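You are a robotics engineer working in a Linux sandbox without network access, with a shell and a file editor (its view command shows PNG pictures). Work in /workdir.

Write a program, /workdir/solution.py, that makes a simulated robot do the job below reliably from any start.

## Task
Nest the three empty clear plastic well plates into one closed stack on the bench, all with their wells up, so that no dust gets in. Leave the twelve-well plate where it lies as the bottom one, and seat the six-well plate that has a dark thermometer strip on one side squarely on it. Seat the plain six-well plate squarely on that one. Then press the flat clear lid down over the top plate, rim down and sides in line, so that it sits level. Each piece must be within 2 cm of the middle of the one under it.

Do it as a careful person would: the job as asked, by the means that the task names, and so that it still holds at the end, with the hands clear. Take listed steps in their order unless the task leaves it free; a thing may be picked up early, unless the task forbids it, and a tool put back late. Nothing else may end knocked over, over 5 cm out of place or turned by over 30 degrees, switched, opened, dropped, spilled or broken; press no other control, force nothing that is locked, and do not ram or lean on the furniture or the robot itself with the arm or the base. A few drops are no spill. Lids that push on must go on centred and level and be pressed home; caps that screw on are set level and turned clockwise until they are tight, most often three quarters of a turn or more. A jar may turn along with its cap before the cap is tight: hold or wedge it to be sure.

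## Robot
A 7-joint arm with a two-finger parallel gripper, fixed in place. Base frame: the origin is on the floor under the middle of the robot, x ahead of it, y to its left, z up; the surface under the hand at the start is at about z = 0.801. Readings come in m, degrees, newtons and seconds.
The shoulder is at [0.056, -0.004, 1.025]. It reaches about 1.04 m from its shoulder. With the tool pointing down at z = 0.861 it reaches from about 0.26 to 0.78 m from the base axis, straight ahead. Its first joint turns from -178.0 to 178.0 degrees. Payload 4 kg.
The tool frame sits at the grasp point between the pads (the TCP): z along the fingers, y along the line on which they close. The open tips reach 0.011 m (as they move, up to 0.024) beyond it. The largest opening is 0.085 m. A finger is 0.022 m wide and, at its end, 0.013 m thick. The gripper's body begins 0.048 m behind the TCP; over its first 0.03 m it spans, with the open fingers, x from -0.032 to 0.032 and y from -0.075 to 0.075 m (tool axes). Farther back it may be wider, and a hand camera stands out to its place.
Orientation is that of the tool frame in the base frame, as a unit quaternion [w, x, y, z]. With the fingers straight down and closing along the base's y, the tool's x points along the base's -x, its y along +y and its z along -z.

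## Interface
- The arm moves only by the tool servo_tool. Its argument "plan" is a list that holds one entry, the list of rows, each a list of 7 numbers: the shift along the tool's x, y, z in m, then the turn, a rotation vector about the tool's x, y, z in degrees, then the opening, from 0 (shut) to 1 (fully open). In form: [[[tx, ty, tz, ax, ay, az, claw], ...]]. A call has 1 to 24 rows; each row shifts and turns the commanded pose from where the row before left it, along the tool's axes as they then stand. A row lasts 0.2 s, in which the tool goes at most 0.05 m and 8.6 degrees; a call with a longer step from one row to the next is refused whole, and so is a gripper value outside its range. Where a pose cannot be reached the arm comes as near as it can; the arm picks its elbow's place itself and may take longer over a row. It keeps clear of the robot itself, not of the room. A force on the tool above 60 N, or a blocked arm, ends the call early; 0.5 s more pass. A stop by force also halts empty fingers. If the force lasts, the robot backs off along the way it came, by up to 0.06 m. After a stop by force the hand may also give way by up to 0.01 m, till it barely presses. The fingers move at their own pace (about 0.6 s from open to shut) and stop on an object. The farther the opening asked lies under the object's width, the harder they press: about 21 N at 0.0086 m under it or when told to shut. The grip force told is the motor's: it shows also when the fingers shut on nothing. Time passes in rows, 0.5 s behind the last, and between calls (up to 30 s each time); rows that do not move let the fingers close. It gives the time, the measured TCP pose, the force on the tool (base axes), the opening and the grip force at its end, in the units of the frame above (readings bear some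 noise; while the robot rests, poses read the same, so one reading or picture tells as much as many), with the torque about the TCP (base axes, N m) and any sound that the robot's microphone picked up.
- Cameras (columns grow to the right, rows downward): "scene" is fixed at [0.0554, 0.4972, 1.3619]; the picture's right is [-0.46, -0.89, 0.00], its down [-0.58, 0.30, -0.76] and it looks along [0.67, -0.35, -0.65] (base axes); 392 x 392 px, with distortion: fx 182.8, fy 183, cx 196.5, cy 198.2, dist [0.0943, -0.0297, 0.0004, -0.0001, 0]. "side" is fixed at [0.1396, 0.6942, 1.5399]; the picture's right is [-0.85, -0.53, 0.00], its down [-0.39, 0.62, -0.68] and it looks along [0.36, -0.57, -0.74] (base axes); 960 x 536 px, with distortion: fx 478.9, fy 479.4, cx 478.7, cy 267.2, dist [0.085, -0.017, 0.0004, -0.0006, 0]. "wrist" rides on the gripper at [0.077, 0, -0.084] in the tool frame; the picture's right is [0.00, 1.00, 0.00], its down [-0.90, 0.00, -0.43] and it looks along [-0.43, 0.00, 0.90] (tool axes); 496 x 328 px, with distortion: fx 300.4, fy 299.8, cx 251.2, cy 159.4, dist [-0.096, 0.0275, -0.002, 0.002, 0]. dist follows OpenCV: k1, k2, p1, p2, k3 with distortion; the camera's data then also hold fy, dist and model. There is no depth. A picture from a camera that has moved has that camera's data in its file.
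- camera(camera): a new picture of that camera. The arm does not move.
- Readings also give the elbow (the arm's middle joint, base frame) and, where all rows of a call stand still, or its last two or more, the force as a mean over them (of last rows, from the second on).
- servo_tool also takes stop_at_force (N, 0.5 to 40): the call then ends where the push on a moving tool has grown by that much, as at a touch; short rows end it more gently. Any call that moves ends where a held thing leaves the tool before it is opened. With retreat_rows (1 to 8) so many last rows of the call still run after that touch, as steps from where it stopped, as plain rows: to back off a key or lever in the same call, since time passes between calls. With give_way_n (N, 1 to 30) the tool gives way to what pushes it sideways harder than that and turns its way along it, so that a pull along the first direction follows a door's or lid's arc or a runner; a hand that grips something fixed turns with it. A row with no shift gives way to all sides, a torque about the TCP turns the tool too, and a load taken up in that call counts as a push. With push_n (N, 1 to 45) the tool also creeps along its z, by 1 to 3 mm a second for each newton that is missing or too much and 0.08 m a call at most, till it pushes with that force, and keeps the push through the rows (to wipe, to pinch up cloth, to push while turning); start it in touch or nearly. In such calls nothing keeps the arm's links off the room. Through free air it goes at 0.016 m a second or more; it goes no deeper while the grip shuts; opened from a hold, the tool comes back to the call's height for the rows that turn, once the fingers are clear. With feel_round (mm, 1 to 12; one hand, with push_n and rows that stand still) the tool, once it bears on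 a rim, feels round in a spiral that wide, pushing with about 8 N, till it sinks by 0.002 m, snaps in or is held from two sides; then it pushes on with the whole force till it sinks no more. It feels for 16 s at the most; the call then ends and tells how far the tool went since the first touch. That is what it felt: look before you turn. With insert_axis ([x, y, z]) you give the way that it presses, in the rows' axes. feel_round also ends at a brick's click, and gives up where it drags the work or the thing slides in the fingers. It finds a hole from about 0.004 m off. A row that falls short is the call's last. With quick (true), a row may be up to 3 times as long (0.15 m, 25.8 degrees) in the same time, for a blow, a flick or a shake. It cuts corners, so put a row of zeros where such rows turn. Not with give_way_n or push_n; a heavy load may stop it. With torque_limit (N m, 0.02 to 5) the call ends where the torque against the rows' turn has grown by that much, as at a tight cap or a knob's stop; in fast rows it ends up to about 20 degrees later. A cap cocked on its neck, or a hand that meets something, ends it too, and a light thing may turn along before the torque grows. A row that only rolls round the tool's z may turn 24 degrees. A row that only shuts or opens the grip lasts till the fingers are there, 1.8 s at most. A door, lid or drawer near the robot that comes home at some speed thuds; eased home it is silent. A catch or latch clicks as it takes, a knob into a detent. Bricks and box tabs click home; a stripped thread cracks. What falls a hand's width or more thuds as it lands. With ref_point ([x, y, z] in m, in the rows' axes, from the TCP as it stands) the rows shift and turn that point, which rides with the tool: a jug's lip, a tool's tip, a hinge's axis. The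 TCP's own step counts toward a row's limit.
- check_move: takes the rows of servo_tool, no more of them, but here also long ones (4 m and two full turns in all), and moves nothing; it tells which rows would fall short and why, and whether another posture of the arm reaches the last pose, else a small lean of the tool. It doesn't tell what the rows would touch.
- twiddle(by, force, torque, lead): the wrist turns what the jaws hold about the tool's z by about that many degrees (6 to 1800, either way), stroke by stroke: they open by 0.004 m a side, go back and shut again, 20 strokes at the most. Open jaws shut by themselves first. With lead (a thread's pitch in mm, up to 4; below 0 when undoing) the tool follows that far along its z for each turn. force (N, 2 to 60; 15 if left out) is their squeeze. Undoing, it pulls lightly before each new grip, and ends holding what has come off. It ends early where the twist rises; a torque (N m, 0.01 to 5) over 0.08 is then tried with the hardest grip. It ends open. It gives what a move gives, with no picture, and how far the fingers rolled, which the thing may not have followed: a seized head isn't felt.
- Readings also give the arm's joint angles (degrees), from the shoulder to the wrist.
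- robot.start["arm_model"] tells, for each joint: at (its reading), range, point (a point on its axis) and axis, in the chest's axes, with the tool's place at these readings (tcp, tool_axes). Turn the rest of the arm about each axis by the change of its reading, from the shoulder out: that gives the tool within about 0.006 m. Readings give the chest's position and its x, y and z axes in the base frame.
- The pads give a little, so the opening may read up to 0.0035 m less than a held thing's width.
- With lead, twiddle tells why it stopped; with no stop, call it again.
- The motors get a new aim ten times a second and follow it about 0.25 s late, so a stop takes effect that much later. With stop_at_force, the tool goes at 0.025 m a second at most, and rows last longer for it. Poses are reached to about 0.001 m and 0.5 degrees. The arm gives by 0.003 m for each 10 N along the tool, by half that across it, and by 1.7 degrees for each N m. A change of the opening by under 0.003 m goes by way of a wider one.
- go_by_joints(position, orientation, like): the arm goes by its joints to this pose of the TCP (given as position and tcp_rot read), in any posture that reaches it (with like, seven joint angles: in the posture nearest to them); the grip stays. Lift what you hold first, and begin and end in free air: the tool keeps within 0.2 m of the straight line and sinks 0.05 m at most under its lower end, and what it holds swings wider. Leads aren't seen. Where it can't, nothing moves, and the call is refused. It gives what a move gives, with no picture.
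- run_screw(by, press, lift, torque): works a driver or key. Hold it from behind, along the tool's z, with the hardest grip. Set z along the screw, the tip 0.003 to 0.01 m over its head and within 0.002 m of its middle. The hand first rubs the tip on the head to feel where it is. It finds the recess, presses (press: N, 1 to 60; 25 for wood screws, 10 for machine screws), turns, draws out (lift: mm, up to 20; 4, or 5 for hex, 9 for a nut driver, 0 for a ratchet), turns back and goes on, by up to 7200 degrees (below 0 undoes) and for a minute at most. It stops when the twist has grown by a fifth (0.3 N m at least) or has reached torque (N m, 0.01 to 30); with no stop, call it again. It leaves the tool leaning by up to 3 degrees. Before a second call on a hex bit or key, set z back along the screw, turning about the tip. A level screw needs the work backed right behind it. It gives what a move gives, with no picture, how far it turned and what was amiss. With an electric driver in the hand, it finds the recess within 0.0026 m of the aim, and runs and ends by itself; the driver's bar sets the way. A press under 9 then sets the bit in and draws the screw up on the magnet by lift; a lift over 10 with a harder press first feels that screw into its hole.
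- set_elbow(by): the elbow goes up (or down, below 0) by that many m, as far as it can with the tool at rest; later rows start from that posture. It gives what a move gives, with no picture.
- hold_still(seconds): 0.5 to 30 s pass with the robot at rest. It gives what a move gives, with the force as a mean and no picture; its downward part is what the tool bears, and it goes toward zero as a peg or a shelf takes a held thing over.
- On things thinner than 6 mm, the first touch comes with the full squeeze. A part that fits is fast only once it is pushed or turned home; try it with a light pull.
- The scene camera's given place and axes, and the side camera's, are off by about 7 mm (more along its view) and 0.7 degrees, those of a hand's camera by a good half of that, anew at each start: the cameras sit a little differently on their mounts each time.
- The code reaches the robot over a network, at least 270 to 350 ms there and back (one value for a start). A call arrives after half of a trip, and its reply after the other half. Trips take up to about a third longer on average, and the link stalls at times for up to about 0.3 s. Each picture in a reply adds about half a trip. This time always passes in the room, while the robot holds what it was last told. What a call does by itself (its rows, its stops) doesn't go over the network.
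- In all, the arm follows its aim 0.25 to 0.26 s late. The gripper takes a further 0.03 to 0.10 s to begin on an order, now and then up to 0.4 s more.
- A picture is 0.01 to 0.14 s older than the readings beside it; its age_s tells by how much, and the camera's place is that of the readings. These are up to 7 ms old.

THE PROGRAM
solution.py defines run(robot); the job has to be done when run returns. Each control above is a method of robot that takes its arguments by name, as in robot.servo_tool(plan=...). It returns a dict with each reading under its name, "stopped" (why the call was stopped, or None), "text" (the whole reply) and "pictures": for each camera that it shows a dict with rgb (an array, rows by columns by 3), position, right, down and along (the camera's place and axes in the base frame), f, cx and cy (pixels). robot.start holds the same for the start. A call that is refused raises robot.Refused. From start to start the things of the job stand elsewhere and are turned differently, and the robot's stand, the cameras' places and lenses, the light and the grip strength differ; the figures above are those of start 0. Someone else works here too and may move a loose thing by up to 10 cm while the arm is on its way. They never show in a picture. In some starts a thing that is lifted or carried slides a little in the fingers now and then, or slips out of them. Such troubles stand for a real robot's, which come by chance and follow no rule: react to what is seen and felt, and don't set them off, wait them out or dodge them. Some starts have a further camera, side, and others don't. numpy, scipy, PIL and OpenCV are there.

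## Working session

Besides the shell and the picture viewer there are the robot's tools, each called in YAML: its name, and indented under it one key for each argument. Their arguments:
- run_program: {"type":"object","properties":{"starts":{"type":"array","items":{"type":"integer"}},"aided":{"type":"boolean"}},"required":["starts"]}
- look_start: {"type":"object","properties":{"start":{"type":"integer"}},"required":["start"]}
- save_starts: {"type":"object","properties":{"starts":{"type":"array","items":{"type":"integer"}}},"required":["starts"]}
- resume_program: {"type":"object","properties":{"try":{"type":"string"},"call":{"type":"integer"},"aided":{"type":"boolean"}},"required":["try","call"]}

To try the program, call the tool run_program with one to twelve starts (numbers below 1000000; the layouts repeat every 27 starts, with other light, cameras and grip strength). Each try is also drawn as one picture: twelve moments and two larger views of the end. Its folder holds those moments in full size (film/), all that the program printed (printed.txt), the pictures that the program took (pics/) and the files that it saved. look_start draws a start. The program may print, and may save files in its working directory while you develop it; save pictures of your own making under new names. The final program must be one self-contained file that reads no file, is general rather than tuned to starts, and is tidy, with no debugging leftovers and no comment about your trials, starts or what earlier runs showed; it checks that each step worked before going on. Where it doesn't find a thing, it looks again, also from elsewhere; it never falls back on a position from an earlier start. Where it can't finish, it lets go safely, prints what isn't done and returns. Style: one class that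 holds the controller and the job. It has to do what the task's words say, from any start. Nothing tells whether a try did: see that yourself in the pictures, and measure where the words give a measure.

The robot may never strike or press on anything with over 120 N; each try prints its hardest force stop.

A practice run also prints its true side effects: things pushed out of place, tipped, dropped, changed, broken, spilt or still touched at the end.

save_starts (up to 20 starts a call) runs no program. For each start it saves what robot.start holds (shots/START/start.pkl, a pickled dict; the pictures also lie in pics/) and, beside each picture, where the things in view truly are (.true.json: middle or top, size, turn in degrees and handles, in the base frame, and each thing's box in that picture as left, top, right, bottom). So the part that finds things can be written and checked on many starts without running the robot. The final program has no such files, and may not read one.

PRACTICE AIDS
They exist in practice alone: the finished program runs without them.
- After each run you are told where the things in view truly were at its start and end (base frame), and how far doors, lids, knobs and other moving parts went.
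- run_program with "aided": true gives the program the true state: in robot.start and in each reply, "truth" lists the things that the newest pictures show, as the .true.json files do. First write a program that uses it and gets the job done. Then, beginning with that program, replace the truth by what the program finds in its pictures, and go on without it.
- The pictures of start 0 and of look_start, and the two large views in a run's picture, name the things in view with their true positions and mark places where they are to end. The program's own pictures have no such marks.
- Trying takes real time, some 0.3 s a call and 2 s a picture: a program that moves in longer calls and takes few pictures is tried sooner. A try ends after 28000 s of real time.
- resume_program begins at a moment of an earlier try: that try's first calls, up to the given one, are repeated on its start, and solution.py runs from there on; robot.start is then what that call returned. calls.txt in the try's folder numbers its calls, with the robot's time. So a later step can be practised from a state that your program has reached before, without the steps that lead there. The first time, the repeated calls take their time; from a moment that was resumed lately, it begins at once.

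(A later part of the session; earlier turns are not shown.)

run_program:
  starts: [3,8,14]
  aided: true

```text
start 3: the program ran to its end; ended at 537 s after 223 calls; force stops 0; side effects: none; picture: runs/026_start3/film.png
truly, at the start (base frame, m): six-well plate with thermometer strip middle [0.531, 0.454, 0.81], turned 27.0 degrees; twelve-well plate middle [0.551, 0.136, 0.81], turned 165.0 degrees; six-well plate middle [0.721, 0.098, 0.81], turned -126.0 degrees; well plate lid middle [0.746, -0.147, 0.805], turned 149.0 degrees; apply button middle [0.578, 0.311, 0.834], slid to -0.0 (shut 0.0, open 0.004); feed button middle [0.604, 0.284, 0.834], slid to -0.0 (shut 0.0, open 0.004); reset button middle [0.631, 0.258, 0.834], slid to -0.0 (shut 0.0, open 0.004); labeller power switch middle [0.657, 0.231, 0.839], turned to 60.0 degrees (shut 0.0, open 60.0); printer cover middle [0.679, 0.485, 1.012], turned to -0.0 degrees (shut 0.0, open 165.0)
truly, at the end (base frame, m): six-well plate with thermometer strip middle [0.533, 0.457, 0.828], turned 27.0 degrees; twelve-well plate middle [0.551, 0.136, 0.81], turned 165.0 degrees; six-well plate middle [0.721, 0.098, 0.81], turned -126.0 degrees; well plate lid middle [0.746, -0.147, 0.805], turned 149.0 degrees
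truly, parts that move: apply button slides from 0 (shut) to 4 (open) mm: -0 at the start, -0 to -0 on the way, -0 at the end; feed button slides from 0 (shut) to 4 (open) mm: -0 at the start, -0 to -0 on the way, -0 at the end; reset button slides from 0 (shut) to 4 (open) mm: -0 at the start, -0 to -0 on the way, -0 at the end; labeller power switch turns from 0 (shut) to 60 (open) degrees: 60 at the start, 60 to 60 on the way, 60 at the end; printer cover turns from 0 (shut) to 165 (open) degrees: -0 at the start, -0 to -0 on the way, -0 at the end; print head lever turns from 0 (shut) to 85 (open) degrees: -0 at the start, -0 to -0 on the way, -0 at the end; liner rewind knob turns from 0 (shut) to 360 (open) degrees: 0 at the start, 0 to 0 on the way, 0 at the end; ribbon supply knob turns from 0 (shut) to 360 (open) degrees: 0 at the start, 0 to 0 on the way, 0 at the end
lid 0.32 [321 733 135] lid 0.21 [446 407 116] lid 0.46 [ 746 -147  149]
   hints lid 0.32 [321 733 135] lid 0.21 [446 407 116] lid 0.46 [ 746 -147  149]
   hints lid 0.21 [446 407 116] lid 0.46 [ 746 -147  149] lid 0.45 [ 746 -148  149]
   hints lid 0.21 [446 407 116] lid 0.46 [ 746 -147  149] lid 0.45 [ 746 -148  149]
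   hints lid 0.21 [446 407 116] lid 0.46 [ 746 -147  149] lid 0.45 [ 746 -148  149]
   hints lid 0.46 [ 746 -147  149] lid 0.45 [ 746 -148  149] strip 0.26 [511 467 116]
   inspect strip 0.19 [521.4 432.5 800.  119.5]
   hints lid 0.21 [446 407 116] lid 0.46 [ 746 -147  149] lid 0.45 [ 746 -148  149]
   hints lid 0.21 [446 407 116] lid 0.46 [ 746 -147  149] lid 0.45 [ 746 -148  149]
   hints lid 0.21 [446 407 116] lid 0.46 [ 746 -147  149] lid 0.45 [ 746 -148  149]
   hints lid 0.21 [446 407 116] lid 0.46 [ 746 -147  149] lid 0.45 [ 746 -148  149]
   hints lid 0.21 [446 407 116] lid 0.46 [ 746 -147  149] lid 0.45 [ 746 -148  149]
   hints lid 0.21 [446 407 116] lid 0.46 [ 746 -147  149] lid 0.45 [ 746 -148  149]
   hints lid 0.21 [446 407 116] lid 0.46 [ 746 -147  149] lid 0.45 [ 746 -148  149]
   hints lid 0.21 [446 407 116] lid 0.46 [ 746 -147  149] lid 0.45 [ 746 -148  149]
   hints lid 0.46 [ 746 -147  149] lid 0.45 [ 746 -148  149] lid 0.45 [ 746 -147  149]
   hints lid 0.45 [ 746 -148  149] lid 0.45 [ 746 -147  149] lid 0.47 [ 753 -151  149]
   hints lid 0.45 [ 746 -148  149] lid 0.45 [ 746 -147  149] lid 0.47 [ 753 -151  149]
   hints lid 0.45 [ 746 -148  149] lid 0.45 [ 746 -147  149] lid 0.47 [ 753 -151  149]
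   hints lid 0.47 [ 753 -151  149] strip 0.24 [537 455  24] lid 0.25 [485 559 135]
   inspect strip 0.19 [500.9 441.1 800.   27.3]
   hints lid 0.47 [ 753 -151  149] lid 0.25 [485 559 135] lid 0.27 [317 737 135]
   hints lid 0.47 [ 753 -151  149] lid 0.25 [485 559 135] lid 0.27 [317 737 135]
   hints lid 0.47 [ 753 -151  149] lid 0.25 [485 559 135] lid 0.27 [317 737 135]
   hints lid 0.47 [ 753 -151  149] lid 0.25 [485 559 135] lid 0.27 [317 737 135]
   hints lid 0.47 [ 753 -151  149] lid 0.25 [485 559 135] lid 0.27 [317 737 135]
   hints lid 0.47 [ 753 -151  149] lid 0.25 [485 559 135] lid 0.27 [317 737 135]
Not finished, since the six-well plate with the strip was not found. Not on the stack: six-well plate with the strip, plain six-well plate, lid.
      TRUE twelve [551 136 810] 165.0 t0 [0.8, 0.82] strip [533 457 828] 27.0 t14 [0.8, 0.856] plain [721  98 810] -126.0 t0 [0.8, 0.82] lid [ 746 -147  805] 149.0 t0 [0.8, 0.81]

start 8: the program ran to its end; ended at 558 s after 298 calls; force stops 0; side effects: none; picture: runs/026_start8/film.png
truly, at the start (base frame, m): six-well plate with thermometer strip middle [0.518, 0.527, 0.81], turned -23.0 degrees; twelve-well plate middle [0.276, 0.36, 0.81], turned -43.0 degrees; six-well plate middle [0.704, 0.193, 0.81], turned -147.0 degrees; well plate lid middle [0.771, -0.08, 0.805], turned 26.0 degrees; labeller power switch middle [0.657, 0.302, 0.839], turned to 60.0 degrees (shut 0.0, open 60.0); reset button middle [0.631, 0.328, 0.834], slid to -0.0 (shut 0.0, open 0.004); feed button middle [0.604, 0.355, 0.834], slid to -0.0 (shut 0.0, open 0.004)
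truly, at the end (base frame, m): six-well plate with thermometer strip middle [0.275, 0.36, 0.828], turned -42.0 degrees; twelve-well plate middle [0.275, 0.36, 0.81], turned -42.0 degrees; six-well plate middle [0.275, 0.36, 0.846], turned -42.0 degrees; well plate lid middle [0.268, 0.342, 0.86], turned 139.0 degrees; labeller power switch middle [0.657, 0.302, 0.839], turned to 60.0 degrees (shut 0.0, open 60.0); reset button middle [0.631, 0.328, 0.834], slid to -0.0 (shut 0.0, open 0.004); feed button middle [0.604, 0.355, 0.834], slid to -0.0 (shut 0.0, open 0.004); apply button middle [0.578, 0.381, 0.834], slid to -0.0 (shut 0.0, open 0.004)
truly, parts that move: labeller power switch turns from 0 (shut) to 60 (open) degrees: 60 at the start, 60 to 60 on the way, 60 at the end; reset button slides from 0 (shut) to 4 (open) mm: -0 at the start, -0 to -0 on the way, -0 at the end; feed button slides from 0 (shut) to 4 (open) mm: -0 at the start, -0 to -0 on the way, -0 at the end; apply button slides from 0 (shut) to 4 (open) mm: -0 at the start, -0 to -0 on the way, -0 at the end; print head lever turns from 0 (shut) to 85 (open) degrees: -0 at the start, -0 to -0 on the way, -0 at the end; read button slides from 0 (shut) to 4 (open) mm: -0 at the start, -0 to -0 on the way, -0 at the end; shaker power switch turns from 0 (shut) to 60 (open) degrees: -0 at the start, -0 to -0 on the way, -0 at the end; printer cover turns from 0 (shut) to 165 (open) degrees: -0 at the start, -0 to -0 on the way, -0 at the end

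   at 342.2 [751.1 -55.9 835.9  25.7] 0.0849
      TRUE strip [275 359 828] -43.0 t0 [0.818, 0.838] plain [275 359 846] -43.0 t0 [0.836, 0.857] lid [747 -56 805] 25.0 t0 [0.8, 0.81]
   inspect lid 0.87 [747.3 -56.2 800.   25.3]
  363 snug     [-0.1 -2.2 17.  -2.1 -0.1  0.4] F [-1.2 -0.1  3.1] M [-0.14  0.01 -0.01] w 85.8 
  373 down7    [ 2.4 -4.  14.2  0.5 -0.7 -0.1] F [-2.2 -0.6 14. ] M [-0.01  0.03 -0.03] w 85.9 
   grasp 0.74 [ -0.23  -0.41 -14.08  -0.46   0.29  -0.11]
   inspect plain 0.63 [275.  358.5 836.  137.4]
   grasp 0.58 [ -0.14  -0.38 -14.11  -0.33   0.27  -0.06]
  391 on       [ 0.4  0.2 -0.  -0.1 -0.1 -0. ] F [ 0.6 -0.7  3.5] M [ 0.02 -0.09  0.01] w 85.9 
  397 rolled   [-0.5  1.9 -2.9 -0.   0.  -0.1] F [-0.  -0.8  0.3] M [-0.01 -0.01  0.01] w 84.8 
    [76.0, 21.2, 15.7, 135.4, 34.1, 0.0, -139.1]
SNAP laid 208
      TRUE lid [268 342 860] 139.0 t8 [0.846, 0.874] plain [275 360 846] -42.0 t0 [0.836, 0.857]
   inspect plain
   hints lid 0.26 [430 689 136]
   hints lid 0.26 [430 689 136]
   hints lid 0.26 [430 689 136]
   hints lid 0.26 [430 689 136]
   hints lid 0.26 [430 689 136]
   hints lid 0.26 [430 689 136]
   hints lid 0.26 [430 689 136]
   hints lid 0.26 [430 689 136]
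   hints lid 0.26 [430 689 136]
   hints lid 0.26 [430 689 136]
   hints lid 0.26 [430 689 136]
   hints lid 0.26 [430 689 136]
   hints lid 0.26 [430 689 136]
   hints lid 0.26 [430 689 136]
   hints lid 0.26 [430 689 136]
   hints lid 0.26 [430 689 136]
   hints lid 0.26 [430 689 136]
   hints lid 0.26 [430 689 136]
   hints lid 0.26 [430 689 136]
   hints lid 0.26 [430 689 136]
   hints lid 0.26 [430 689 136]
   hints lid 0.26 [430 689 136]
   hints lid 0.26 [430 689 136]
   hints lid 0.26 [430 689 136]
   hints lid 0.26 [430 689 136]
   hints lid 0.26 [430 689 136]
   hints lid 0.26 [430 689 136]
   hints lid 0.26 [430 689 136]
   hints lid 0.26 [430 689 136]
   hints lid 0.26 [430 689 136]
   hints lid 0.26 [430 689 136]
   hints lid 0.26 [430 689 136]
   hints lid 0.26 [430 689 136]
   hints lid 0.26 [430 689 136]
   hints lid 0.26 [430 689 136]
   hints lid 0.26 [430 689 136]
   hints lid 0.26 [430 689 136]
   hints lid 0.26 [430 689 136]
   hints lid 0.26 [430 689 136]
   hints lid 0.26 [430 689 136]
Not finished, since the plain six-well plate was not found. Not on the stack: lid.
      TRUE twelve [275 360 810] -42.0 t0 [0.8, 0.82] strip [275 360 828] -42.0 t0 [0.818, 0.838] plain [275 360 846] -42.0 t0 [0.836, 0.857] lid [268 342 860] 139.0 t8 [0.846, 0.874]

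start 14: the program ran to its end; ended at 323 s after 157 calls; force stops 0; side effects: none; picture: runs/026_start14/film.png
truly, at the start (base frame, m): six-well plate with thermometer strip middle [0.434, 0.467, 0.81], turned 114.0 degrees; twelve-well plate middle [0.32, 0.349, 0.81], turned 62.0 degrees; six-well plate middle [0.674, 0.186, 0.81], turned 90.0 degrees; well plate lid middle [0.814, -0.105, 0.805], turned -115.0 degrees; feed button middle [0.604, 0.355, 0.834], slid to -0.0 (shut 0.0, open 0.004); reset button middle [0.631, 0.328, 0.834], slid to -0.0 (shut 0.0, open 0.004); apply button middle [0.578, 0.381, 0.834], slid to -0.0 (shut 0.0, open 0.004); labeller power switch middle [0.657, 0.302, 0.839], turned to 60.0 degrees (shut 0.0, open 60.0)
truly, at the end (base frame, m): six-well plate with thermometer strip middle [0.312, 0.393, 0.828], turned -118.0 degrees; twelve-well plate middle [0.312, 0.393, 0.81], turned 62.0 degrees; six-well plate middle [0.316, 0.391, 0.848], turned -143.0 degrees; well plate lid middle [0.814, -0.105, 0.805], turned -115.0 degrees; apply button middle [0.578, 0.381, 0.834], slid to -0.0 (shut 0.0, open 0.004); feed button middle [0.604, 0.355, 0.834], slid to -0.0 (shut 0.0, open 0.004); reset button middle [0.631, 0.328, 0.834], slid to -0.0 (shut 0.0, open 0.004); labeller power switch middle [0.657, 0.302, 0.839], turned to 60.0 degrees (shut 0.0, open 60.0); printer cover middle [0.679, 0.556, 1.012], turned to -0.0 degrees (shut 0.0, open 165.0); ribbon take-up knob middle [0.609, 0.696, 1.053], turned to 0.0 degrees (shut 0.0, open 360.0)
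truly, parts that move: feed button slides from 0 (shut) to 4 (open) mm: -0 at the start, -0 to -0 on the way, -0 at the end; reset button slides from 0 (shut) to 4 (open) mm: -0 at the start, -0 to -0 on the way, -0 at the end; apply button slides from 0 (shut) to 4 (open) mm: -0 at the start, -0 to -0 on the way, -0 at the end; labeller power switch turns from 0 (shut) to 60 (open) degrees: 60 at the start, 60 to 60 on the way, 60 at the end; printer cover turns from 0 (shut) to 165 (open) degrees: -0 at the start, -0 to -0 on the way, -0 at the end; liner rewind knob turns from 0 (shut) to 360 (open) degrees: 0 at the start, 0 to 0 on the way, 0 at the end; ribbon take-up knob turns from 0 (shut) to 360 (open) degrees: 0 at the start, 0 to 0 on the way, 0 at the end; ribbon supply knob turns from 0 (shut) to 360 (open) degrees: 0 at the start, 0 to 0 on the way, 0 at the end
.1] F [1.3 1.5 4.9] M [-0.14  0.02  0.08] w 12.0 
   inspect strip 0.51 [318.8 361.2 818.   62.3]
   grasp 0.68 [  1.04   0.51 -30.43  -0.1   -0.34   0.14]
  205 press    [-3.7 -1.9  0.9  0.   0.1  0.1] F [0.8 1.1 4.6] M [ 0.01 -0.03  0.02] w 12.0 
  208 press    [-5.4 -3.6  0.9 -0.   0.   0.2] F [1.5 1.2 4.7] M [-0.02 -0.02 -0.01] w 12.0 
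   inspect strip 0.52 [317.6 368.  818.   62.4]
   grasp 0.67 [  1.01   0.56 -30.42   0.21  -0.32   0.13]
  224 press    [-3.3 -2.9  0.8  0.   0.1  0.1] F [ 1.2 -0.1  4.9] M [ 0.19  0.11 -0.02] w 12.0 
  227 press    [-5.1 -4.1  0.9  0.   0.1 -0. ] F [1.2 1.7 4.7] M [ 0.19  0.04 -0.05] w 12.0 
Trying again: the plain six-well plate did not drop into its seat.
   at 228.8 [ 317.5  371.5  881.  -117.7] 0.012
      TRUE strip [316 375 828] -118.0 t0 [0.818, 0.838] plain [317 371 860] -118.0 t0 [0.85, 0.87] lid [ 814 -105  805] -115.0 t0 [0.8, 0.81]
   inspect plain 0.83 [675.5 186.3 800.   90. ]
   grasp 0.73 [  0.19   0.65 -33.8    0.43  -0.05   0.18]
   inspect strip 0.56 [316.1 375.4 818.   62.2]
   grasp 0.64 [  0.93   0.62 -37.59   0.33  -0.34   0.12]
  278 press    [-2.9 -1.1  2.  -0.3  0.2 -0. ] F [1.5 0.4 4.1] M [-0.21  0.07 -0.  ] w 11.9 
  281 press    [-4.3 -3.   0.9  0.2  0.1 -0.1] F [1.  0.4 4.5] M [ 0.17  0.01 -0.03] w 11.9 
   inspect strip 0.57 [315.8 380.8 818.   62.1]
   grasp 0.65 [  0.98   0.66 -37.55   0.45  -0.42   0.13]
  296 press    [-3.1 -2.8  1.6 -0.5  0.   0. ] F [1.5 1.  4.6] M [-0.1   0.06  0.01] w 11.9 
  299 press    [-5.2 -5.   1.1  0.1 -0.1 -0.1] F [1.5 0.4 4. ] M [ 0.15 -0.05 -0.03] w 11.9 
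   inspect strip 0.57 [314.2 386.8 818.   61.9]
   grasp 0.64 [  0.95   0.64 -37.52   0.39  -0.33   0.14]
  312 press    [-3.1 -2.5  1.9 -0.8  0.1  0.1] F [1.2 1.1 4.2] M [-0.18  0.06  0.03] w 11.9 
  315 press    [-4.8 -3.8  1.7 -0.8 -0.   0.1] F [1.1 1.  4.7] M [-0.1   0.05  0.03] w 11.9 
Trying again: the plain six-well plate did not drop into its seat.
   at 316.7 [ 312.5  389.3  887.8 -118.2] 0.0119
      TRUE strip [312 393 828] -118.0 t0 [0.818, 0.838] plain [312 389 860] -118.0 t1 [0.849, 0.871] lid [ 814 -105  805] -115.0 t0 [0.8, 0.81]
Not finished, since the move was stopped: stopped in row 6: the held thing left the tool; the commanded pose is now the measured one. Not on the stack: plain six-well plate, lid.
      TRUE twelve [312 393 810] 62.0 t0 [0.8, 0.82] strip [312 393 828] -118.0 t0 [0.818, 0.838] plain [316 391 848] -143.0 t0 [0.838, 0.859] lid [ 814 -105  805] -115.0 t0 [0.8, 0.81]
```

```bash
cd /workdir; ls; wc -l src/*.py dev/*.py; cat src/a_geometry.py src/b_vision.py
```

```text
__pycache__
dev
pics
runs
shots
solution.py
src
src_bak1
start0
v
   90 src/a_geometry.py
  324 src/b_vision.py
  137 src/c_motion.py
  150 src/d_find.py
  116 src/e_plates.py
  101 src/f_lid.py
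   41 src/g_job.py
   79 dev/base.py
   39 dev/dbg.py
   11 dev/e1.py
   24 dev/e2.py
   15 dev/e3.py
   20 dev/e4.py
   22 dev/e5.py
   12 dev/e6.py
   15 dev/e7.py
   21 dev/e8.py
   77 dev/fit0.py
    2 dev/full.py
   16 dev/g1.py
   15 dev/g2.py
    6 dev/g3.py
    5 dev/g4.py
   11 dev/mont.py
   12 dev/off.py
   14 dev/t1.py
    8 dev/t2.py
   17 dev/t3.py
   16 dev/t4.py
   18 dev/t5.py
    7 dev/t6.py
   19 dev/t7.py
    9 dev/t8.py
    8 dev/t9.py
  137 dev/vis.py
   38 dev/x.py
 1652 total
"""Nest three clear well plates into one stack and close it with their lid.

Lengths are in m and poses are 4 x 4 matrices in the base frame. A part's frame lies in the
middle of its foot, with x along its long sides. The clear parts are seen with the wrist camera
by the thin bright lines of their moulded edges.
"""
from collections import deque
from contextlib import suppress
from itertools import cycle, islice
from operator import itemgetter
from types import SimpleNamespace

import cv2
import numpy as np
from numpy.linalg import inv, norm
from scipy.fft import fft2, ifft2
from scipy.spatial.transform import Rotation

BENCH = 0.800
PLATE_HEIGHT = 0.0203
NEST_RISE = 0.018           # from the foot of a plate to the foot of the one seated on it
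LID_HEIGHT = 0.009
LID_HALF_WIDTH = 0.043
JAW = 0.085
OPEN_TIPS, SHUT_TIPS = 0.0116, 0.0242      # how far the fingertips reach beyond the tool's frame
REACH = 0.705               # from the shoulder, with the tool upright
NEAR = 0.55                 # from the shoulder; the hand may turn freely within it
GRID, CELL = 384, 0.002     # the search grid on the bench
DOWN = np.diag([-1.0, 1.0, -1.0, 1.0])      # the tool's axes in the frame of the part under it
TITLES = {'twelve': 'twelve-well plate', 'strip': 'six-well plate with the strip',
          'plain': 'plain six-well plate', 'lid': 'lid'}
PLANE = (0, 1, 5)                           # the freedoms of a part that lies flat


def twist(v):
    """The pose made of a shift v[:3] and a rotation vector v[3:] in radians."""
    pose = np.eye(4)
    pose[:3, :3] = cv2.Rodrigues(np.array(v[3:], float))[0]
    pose[:3, 3] = v[:3]
    return pose


def shift(x=0.0, y=0.0, z=0.0):
    return twist([x, y, z, 0, 0, 0])


def turn(x=0.0, y=0.0, z=0.0):
    return twist([0, 0, 0, *np.radians([x, y, z])])


def parts_of(pose):
    """A pose's shift and its rotation vector in degrees."""
    return np.r_[pose[:3, 3], Rotation.from_matrix(pose[:3, :3]).as_rotvec(degrees=True)]


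def heading(pose):
    return np.degrees(np.arctan2(-pose[0, 1], pose[1, 1]))


def tilt(pose):
    return np.degrees(np.arccos(min(1.0, abs(pose[2, 2]))))


def level(pose, z):
    """The pose laid flat at the height z."""
    return shift(pose[0, 3], pose[1, 3], z) @ turn(z=heading(pose))


def apart(a, b):
    return norm(a[:2, 3] - b[:2, 3])


def wrap(angle, period=360):
    return (angle + period / 2) % period - period / 2


def carry(pose, points):
    return points @ pose[:3, :3].T + pose[:3, 3]


def overlap(a, b):
    """Whether two parts would cover some of the same ground."""
    points = carry(inv(b) @ a, np.array([[x, y, 0] for x in span(0.06, 0.02) for y in span(0.04, 0.02)]))
    return bool((abs(points[:, :2]) < [0.055, 0.035]).all(1).any())


def span(reach, step):
    return np.arange(-reach, reach + step / 2, step)


# ---- the parts' edges: rows of point, tangent and outward normal (zero if seen from all sides) ----

def outline(half_x, half_y, z, sided):
    rows = []
    for axis, half, other in ((0, half_x, half_y), (1, half_y, half_x)):
        for along in np.linspace(0.004 - half, half - 0.004, int(half / 0.0015)):
            for sign in (-1, 1):
                point, tangent, normal = np.zeros((3, 3))
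                point[[axis, 1 - axis, 2]] = along, sign * other, z
                tangent[axis], normal[1 - axis] = 1, sign * sided
                rows.append(np.r_[point, tangent, normal])
    return np.array(rows)


def plate_edges(columns, rows, pitch, radius):
    edges = [outline(0.0633, 0.04215, 0.0006, True), outline(0.0633, 0.04215, 0.0122, True),
             outline(0.0613, 0.04015, 0.0197, False)]
    a = np.linspace(0, 2 * np.pi, int(2 * np.pi * radius / 0.003), endpoint=False)
    rim = np.c_[radius * np.cos(a), radius * np.sin(a), 0 * a + 0.0202, -np.sin(a), np.cos(a), np.zeros((len(a), 4))]
    for x in span((columns - 1) / 2, 1):
        edges += [rim + np.r_[x * pitch, y * pitch, np.zeros(7)] for y in span((rows - 1) / 2, 1)]
    return np.vstack(edges)


LID_SIDES = outline(0.0645, 0.0435, 0.004, True)
SIX_WELLS = plate_edges(3, 2, 0.03912, 0.018)
EDGES = {
    'twelve': plate_edges(4, 3, 0.02601, 0.01155),
    'strip': SIX_WELLS,
    'plain': SIX_WELLS,
    'lid': np.vstack([outline(0.0634, 0.0424, 0.0005, True), outline(0.0634, 0.0424, 0.0082, False),
                      outline(0.060, 0.039, 0.0094, False)]),
}


# ---- pictures ----

def sample(image, pixels):
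    flat = pixels.reshape(-1, 2).astype(np.float32)
    padded = np.vstack([flat, np.zeros((-len(flat) % 256, 2), np.float32)]).reshape(-1, 256, 2)
    values = cv2.remap(image, padded, None, cv2.INTER_LINEAR, borderMode=cv2.BORDER_CONSTANT)
    return values.reshape(-1, *image.shape[2:])[:len(flat)].reshape(*pixels.shape[:-1], *image.shape[2:])


def doubled(normals):
    """Directions as vectors of twice their angle, so that opposite ones agree."""
    x, y = normals[..., 0], normals[..., 1]
    return np.stack([x * x - y * y, 2 * x * y], -1)


def bright_lines(image):
    """The thin bright lines of a log-brightness image, as doubled normals of length up to 1."""
    soft, fine = (cv2.GaussianBlur(image, (0, 0), sigma) for sigma in (0.9, 0.6))
    xx, yy, xy = (cv2.Sobel(soft, cv2.CV_32F, *order, ksize=3) for order in ((2, 0), (0, 2), (1, 1)))
    angle = np.arctan2(-2 * xy, yy - xx) / 2
    normal = np.dstack([np.cos(angle), np.sin(angle)])
    pixels = np.dstack(np.indices(image.shape, np.float32)[::-1])
    beside = [cv2.remap(fine, pixels + side * normal, None, cv2.INTER_LINEAR, borderMode=cv2.BORDER_REPLICATE)
              for side in (-2, 2)]
    height = np.maximum(fine - np.maximum(*beside), 0)
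    return doubled(normal) * (height ** 2 / (height ** 2 + 0.03 ** 2))[..., None]


def make_view(picture, mount_error):
    view = SimpleNamespace(focal=np.array([picture['f'], picture['fy']]), dist=picture['dist'],
                           centre=np.array([picture['cx'], picture['cy']]))
    axes = Rotation.from_matrix(np.c_[picture['right'], picture['down'], picture['along']])
    view.pose = twist([*picture['position'], *axes.as_rotvec()]) @ twist(mount_error)
    grey = picture['rgb'].astype(np.float32).mean(2)
    log, box = np.log(grey + 20), np.ones((9, 9), np.uint8)
    fingers = cv2.morphologyEx(np.uint8(grey < 0.55 * np.percentile(grey, 75)), cv2.MORPH_OPEN, box)
    view.free = np.pad(np.float32(1 - cv2.dilate(fingers, box))[3:-3, 3:-3], 3)
    view.lines = bright_lines(log) * view.free[..., None]
    view.smooth = cv2.GaussianBlur(log, (0, 0), 0.6)
    view.paper = cv2.morphologyEx(cv2.medianBlur(view.smooth, 3), cv2.MORPH_CLOSE, box[:7, :7])     # without its print
    view.faint = 1 / (1 + ((view.paper - cv2.erode(view.smooth, box[:5, :5])) / 0.45) ** 4)         # away from print
    return view


def project(view, points, mount_error=(0,) * 6):
    local = carry(inv(view.pose @ twist(mount_error)), points)
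    x, y = (np.clip(local[..., i] / np.maximum(local[..., 2], 1e-3), -1.3, 1.3) for i in (0, 1))
    k1, k2, p1, p2 = view.dist[:4]
    r2 = x * x + y * y
    radial = 1 + k1 * r2 + k2 * r2 * r2
    bent = [x * radial + 2 * p1 * x * y + p2 * (r2 + 2 * x * x), y * radial + p1 * (r2 + 2 * y * y) + 2 * p2 * x * y]
    return np.stack(bent, -1) * view.focal + view.centre


# ---- fitting edges to pictures ----

def shown(view, edges, pose):
    """The edge points that face the camera, with their pixels and their normals in the picture."""
    ray = carry(inv(pose), view.pose[:3, 3]) - edges[:, :3]
    edges = edges[(edges[:, 6:] * ray).sum(1) >= 0.12 * norm(edges[:, 6:], axis=1) * norm(ray, axis=1)]
    pixels = project(view, carry(pose, edges[:, :3]))
    along = project(view, carry(pose, edges[:, :3] + 1e-3 * edges[:, 3:6])) - pixels
    along /= norm(along, axis=1, keepdims=True) + 1e-9
    return edges[:, :3], pixels, along[:, ::-1] * [-1, 1]


def score(view, edges, pose):
    """How well the picture's bright lines bear out the pose, from about 0 to 1."""
    _, pixels, normals = shown(view, edges, pose)
    seen = max(sample(view.free, pixels).sum(), 0.55 * len(pixels))
    return (sample(view.lines, pixels) * doubled(normals)).sum() / seen


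def scan(view, edges, pose, changes, blur):
    """The best pose on a grid of small changes, given as values for some of a twist's six entries."""
    grid = np.stack(np.meshgrid(*changes.values(), indexing='ij'), -1).reshape(-1, len(changes))
    every = max(1, len(edges) * len(grid) // 1500000) | 1
    points, pixels, normals = (a[::every] for a in shown(view, edges, pose))
    slopes = [(project(view, carry(pose @ twist(1e-4 * np.eye(6)[i]), points)) - pixels) / 1e-4 for i in changes]
    moved = np.float32(pixels) + np.tensordot(np.float32(grid), np.float32(slopes), 1)
    found = sample(cv2.GaussianBlur(view.lines, (0, 0), blur), moved).reshape(len(grid), -1)
    best = np.zeros(6)
    best[list(changes)] = grid[np.argmax(found @ np.float32(doubled(normals).ravel()))]
    return pose @ twist(best)


def match(view, edges, pose, reach):
    """For each edge point, the sub-pixel place of the bright line next to it, its normal and a weight."""
    points, pixels, normals = shown(view, edges, pose)
    offsets, rows = span(reach + 2, 0.25), np.arange(len(points))
    across = pixels[:, None] + offsets[:, None] * normals[:, None]
    along = (normals[:, ::-1] * [1, -1])[:, None]
    profile = sum(sample(view.smooth, across + side * along) for side in (-1.2, 0, 1.2)) / 3
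    profile = cv2.GaussianBlur(profile, (7, 1), 1.4, sigmaY=0.01)
    left, middle, right, offsets = profile[:, :-16], profile[:, 8:-8], profile[:, 16:], offsets[8:-8]
    peak, last = 2 * middle - left - right, len(offsets) - 2
    best = np.argmax(np.minimum(peak, 0.25) + 0.05 * peak - 0.03 * (offsets / reach) ** 2, 1)
    for _ in range(4):
        best = np.clip(best, 1, last)
        best += np.argmax([peak[rows, best + k] for k in (-1, 0, 1)], 0) - 1
    good = (best >= 1) & (best <= last)
    best = np.clip(best, 1, last)
    a, b, c = (peak[rows, best + k] for k in (-1, 0, 1))
    offset = offsets[best] + 0.125 * np.clip((a - c) / np.minimum(a - 2 * b + c, -1e-6), -1, 1)
    found = pixels + offset[:, None] * normals
    left, middle, right = left[rows, best], middle[rows, best], right[rows, best]
    height = middle - np.maximum(left, right)
    good &= (height > 0.012) & (sample(view.free, found) > 0.99)
    weights = np.clip(height / 0.05, 0, 1) / (1 + ((left - right) / 0.2) ** 2)
    return points[good], found[good], normals[good], weights[good]


def adjust(views, edges, poses, reach, sizes, apply):
    """One robust least-squares step. apply turns the unknowns, of these sizes, into a pose and a mount error."""
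    matches = [match(view, edges, pose, reach) for view, pose in zip(views, poses)]

    def misfit(unknowns):
        pose, mount_error = apply(unknowns)
        return np.concatenate([((project(view, carry(pose, points), mount_error) - found) * normals).sum(1)
                               for view, (points, found, normals, _) in zip(views, matches)])

    weights, step = np.concatenate([m[3] for m in matches]), np.zeros(len(sizes))
    misses = misfit(step)
    slopes = np.stack([(misfit(1e-5 * unit) - misses) / 1e-5 for unit in np.eye(len(sizes))], 1)
    for _ in range(6):
        trust = weights / (1 + ((misses + slopes @ step) / 0.5) ** 2)
        step = -np.linalg.solve(slopes.T @ (slopes * trust[:, None]) + np.diag(np.power(sizes, -2.0)),
                                slopes.T @ (trust * misses))
    return apply(step)


def refine(view, edges, pose, freedoms=range(6)):
    sizes = np.full(6, 1e-7)
    sizes[list(freedoms)] = np.repeat([0.01, 0.1], 3)[list(freedoms)]
    for reach in (2, 1.5, 1.25):
        pose, _ = adjust([view], edges, [pose], reach, sizes, lambda x: (pose @ twist(x), np.zeros(6)))
    return pose


def locate(view, edges, pose, reach=0.008, swing=0.08):
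    """The pose of a part that lies near the given one, in the same plane."""
    pose = scan(view, edges, pose, {0: span(reach, 0.001), 1: span(reach, 0.001), 5: span(swing, 0.02)}, 0.8)
    return refine(view, edges, pose, PLANE)


def locate_freely(view, edges, pose, reach=0.005, heights=span(0.006, 0.0015), lean=0.04):
    """The same for a part that may also lie higher, lower or tilted."""
    pose = scan(view, edges, pose, {0: span(reach, 0.001), 1: span(reach, 0.001), 2: heights,
                                    5: span(0.04, 0.02)}, 1.0)
    pose = scan(view, edges, pose, {0: span(0.001, 0.001), 1: span(0.001, 0.001), 2: span(0.0015, 0.0015),
                                    3: span(lean, 0.02), 4: span(lean, 0.02)}, 0.7)
    return refine(view, edges, pose)


def locate_askew(view, edges, pose):
    """The same for a part that may be well away from the given height and tilt."""
    moves = {0: span(0.008, 0.002), 1: span(0.008, 0.002), 2: span(0.012, 0.003), 5: span(0.06, 0.03)}
    trials = [scan(view, edges, pose @ turn(x, y), moves, 1.5) for x in span(8, 4) for y in span(8, 4)]
    trials = [refine(view, edges, trial) for trial in trials]
    return locate_freely(view, edges, max(trials, key=lambda trial: score(view, edges, trial)))


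# ---- searching a whole picture ----

def ground(view, pixels, z):
    """Where the pixels' rays meet the level z, as complex numbers x + iy."""
    rays = cv2.undistortPoints(((pixels - view.centre) / view.focal)[:, None], np.eye(3), np.array(view.dist))[:, 0]
    rays = np.c_[rays, np.ones(len(rays))] @ view.pose[:3, :3].T
    points = view.pose[:2, 3] + rays[:, :2] * (z - view.pose[2, 3]) / np.minimum(rays[:, 2:], -0.05)
    return points @ [1, 1j]


def spectrum(places, weights):
    """The Fourier transform of weights dropped at these places on the search grid."""
    grid = np.zeros((GRID, GRID), np.complex64)
    np.add.at(grid, (np.rint(places.imag / CELL).astype(int) % GRID, np.rint(places.real / CELL).astype(int) % GRID),
              weights)
    return fft2(grid)


def votes(view, field, order, z, middle):
    """A field of edge normals (order 1) or doubled ones (order 2) in a picture, laid on the level z."""
    rows, columns = np.nonzero(norm(field, axis=2) > 0.03)
    rows, columns = np.r_[rows, 0], np.r_[columns, 0]
    values, pixels = field[rows, columns] @ [1, 1j], np.c_[columns, rows]
    angle = np.angle(values) / order
    places = ground(view, pixels, z)
    along = ground(view, pixels + np.c_[-np.sin(angle), np.cos(angle)], z) - places
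    weights = abs(values) * abs(along) / CELL * np.exp(1j * order * np.angle(1j * along))
    weights[abs(places - middle) > CELL * GRID / 2 - 0.03] = 0
    return spectrum(places - middle, weights)


def tint_edges(view):
    """The sharp but faint steps in brightness on the white bench."""
    white = cv2.erode(np.uint8(view.paper > np.percentile(view.paper, 80) - 0.25), np.ones((9, 9), np.uint8))
    sharp = cv2.GaussianBlur(view.paper, (0, 0), 1.2) - cv2.GaussianBlur(view.paper, (0, 0), 5)
    slope = np.dstack(np.gradient(sharp)[::-1])
    size = norm(slope, axis=2)
    return slope * (white * view.free * size / (size ** 2 + 0.007 ** 2) / 2)[..., None]


def tint(view, pose):
    """How far the bench is a little darker inside the lid's outline than outside it, from 0 to 1."""
    inside, outside = (project(view, carry(pose, LID_SIDES[:, :3] + d * LID_SIDES[:, 6:])) for d in (-0.008, 0.008))
    step = sample(view.paper, outside) - sample(view.paper, inside)
    white = sample(view.paper, inside) > np.percentile(view.paper, 80) - 0.3
    return np.mean(np.clip(step / 0.06, 0, 1) * (step < 0.18) * white)


def likeness(view, name, pose):
    """The score of a pose, leaning on what tells this kind of part from the others."""
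    edges = EDGES[name]
    if name == 'lid':
        return score(view, edges, pose) + 0.3 * tint(view, pose)
    overall = score(view, edges, pose)
    return min(overall, 1.5 * score(view, edges[edges[:, 2] > 0.02], pose))


def spot(view, name, z, avoid=()):
    """Search a picture for one kind of part standing at the height z; gives (likeness, pose) pairs, best first."""
    edges = EDGES[name]
    top = edges[norm(edges[:, 6:], axis=1) == 0]
    middle = ground(view, view.centre[None] + [0, 40], z)[0]
    frequency = np.hypot(*np.meshgrid(*[np.fft.fftfreq(GRID)] * 2))
    narrow, wide, broad = (np.float32(np.exp(-2 * (np.pi * sigma * frequency) ** 2)) for sigma in (0.9, 1.5, 4))
    lines = votes(view, view.lines * view.faint[..., None], 2, z + top[:, 2].mean(), middle)
    cues = [(top, top[:, 3:5] @ [1j, -1], 2, lines * (narrow - broad))]
    if name == 'lid':
        cues.append((LID_SIDES, LID_SIDES[:, 6:8] @ [1, 1j], 1, votes(view, tint_edges(view), 1, z + 0.004, middle) * wide))
    best, best_yaw = np.zeros((2, GRID, GRID))
    for yaw in range(0, 180, 4):
        spin = np.exp(1j * np.radians(yaw))
        product = sum(seen * spectrum(points[:, :2] @ [1, 1j] * spin, (normals * spin) ** order / len(points)).conj()
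                      for points, normals, order, seen in cues)
        response = np.fft.fftshift(ifft2(product).real)
        best_yaw[response > best] = yaw
        best = np.maximum(best, response)
    steps = (np.arange(GRID) - GRID // 2) * CELL
    places, found = middle + steps + 1j * steps[:, None], []
    for pose in avoid:
        best[abs(places - complex(*pose[:2, 3])) < 0.065] = 0
    for _ in range(3):
        if best.max() < 0.05:
            break
        near = abs(places - places.flat[best.argmax()]) < 0.075
        rivals, trials = best * near, []
        while len(trials) < 3 and rivals.max() > 0.6 * best.max():
            place, yaw = places.flat[rivals.argmax()], best_yaw.flat[rivals.argmax()]
            rivals[abs(places - place) < 0.012] = 0
            pose = locate(view, edges, shift(place.real, place.imag, z) @ turn(z=yaw), 0.005, 0.06)
            trials.append((likeness(view, name, pose), pose))
        fit, pose = max(trials, key=itemgetter(0))
        if not any(overlap(pose, other) for other in [*avoid, *(item[1] for item in found if item[0] > fit)]):
            found.append((fit, pose))
        best[near] = 0
    return sorted(found, key=itemgetter(0), reverse=True)


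def strip_signs(view, pose):
    """For each long side of a plate: how much darker its middle is than its flanks, and how well it is seen."""
    signs, x = [], span(0.038, 0.001)
    for side in (-1, 1):
        foot, middle, head = (project(view, carry(pose, np.c_[x, 0 * x + side * 0.043, 0 * x + z]))
                              for z in (0.001, 0.0045, 0.008))
        along = (middle[-1] - middle[0]) / norm(middle[-1] - middle[0])
        height = abs((head - foot).mean(0) @ [along[1], -along[0]])
        shade = sample(view.smooth, middle)
        flanks = min(np.median(shade[x < -0.026]), np.median(shade[x > 0.026]))
        in_sight = flanks > np.percentile(view.smooth, 80) - 0.8
        signs.append((np.clip(flanks - np.percentile(shade[abs(x) < 0.019], 65), 0, 0.4),
                      in_sight * np.clip(height - 1.8, 0, 2)))
    return np.array(signs)


def calibrate(views, edges, pose):
    """The error of the camera's given place on the hand, from several views of one plate on the bench."""
    poses = [locate_freely(view, edges, locate(view, edges, pose, 0.012), heights=span(0.009, 0.0015), lean=0.02)
             for view in views]
    mount_error = np.zeros(6)
    for reach in (1.5, 1.5, 1.25):
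        pose, change = adjust(views, edges, poses, reach, np.repeat([0.004, 0.008, 0.1, 0.0005, 0.005, 1], [3, 3, 2, 1, 2, 1]),
                              lambda x: (pose @ twist(x[6:]), x[:6]))
        for view in views:
            view.pose = view.pose @ twist(change)
        poses, mount_error = [pose] * len(views), mount_error + change
    return mount_error, pose
```

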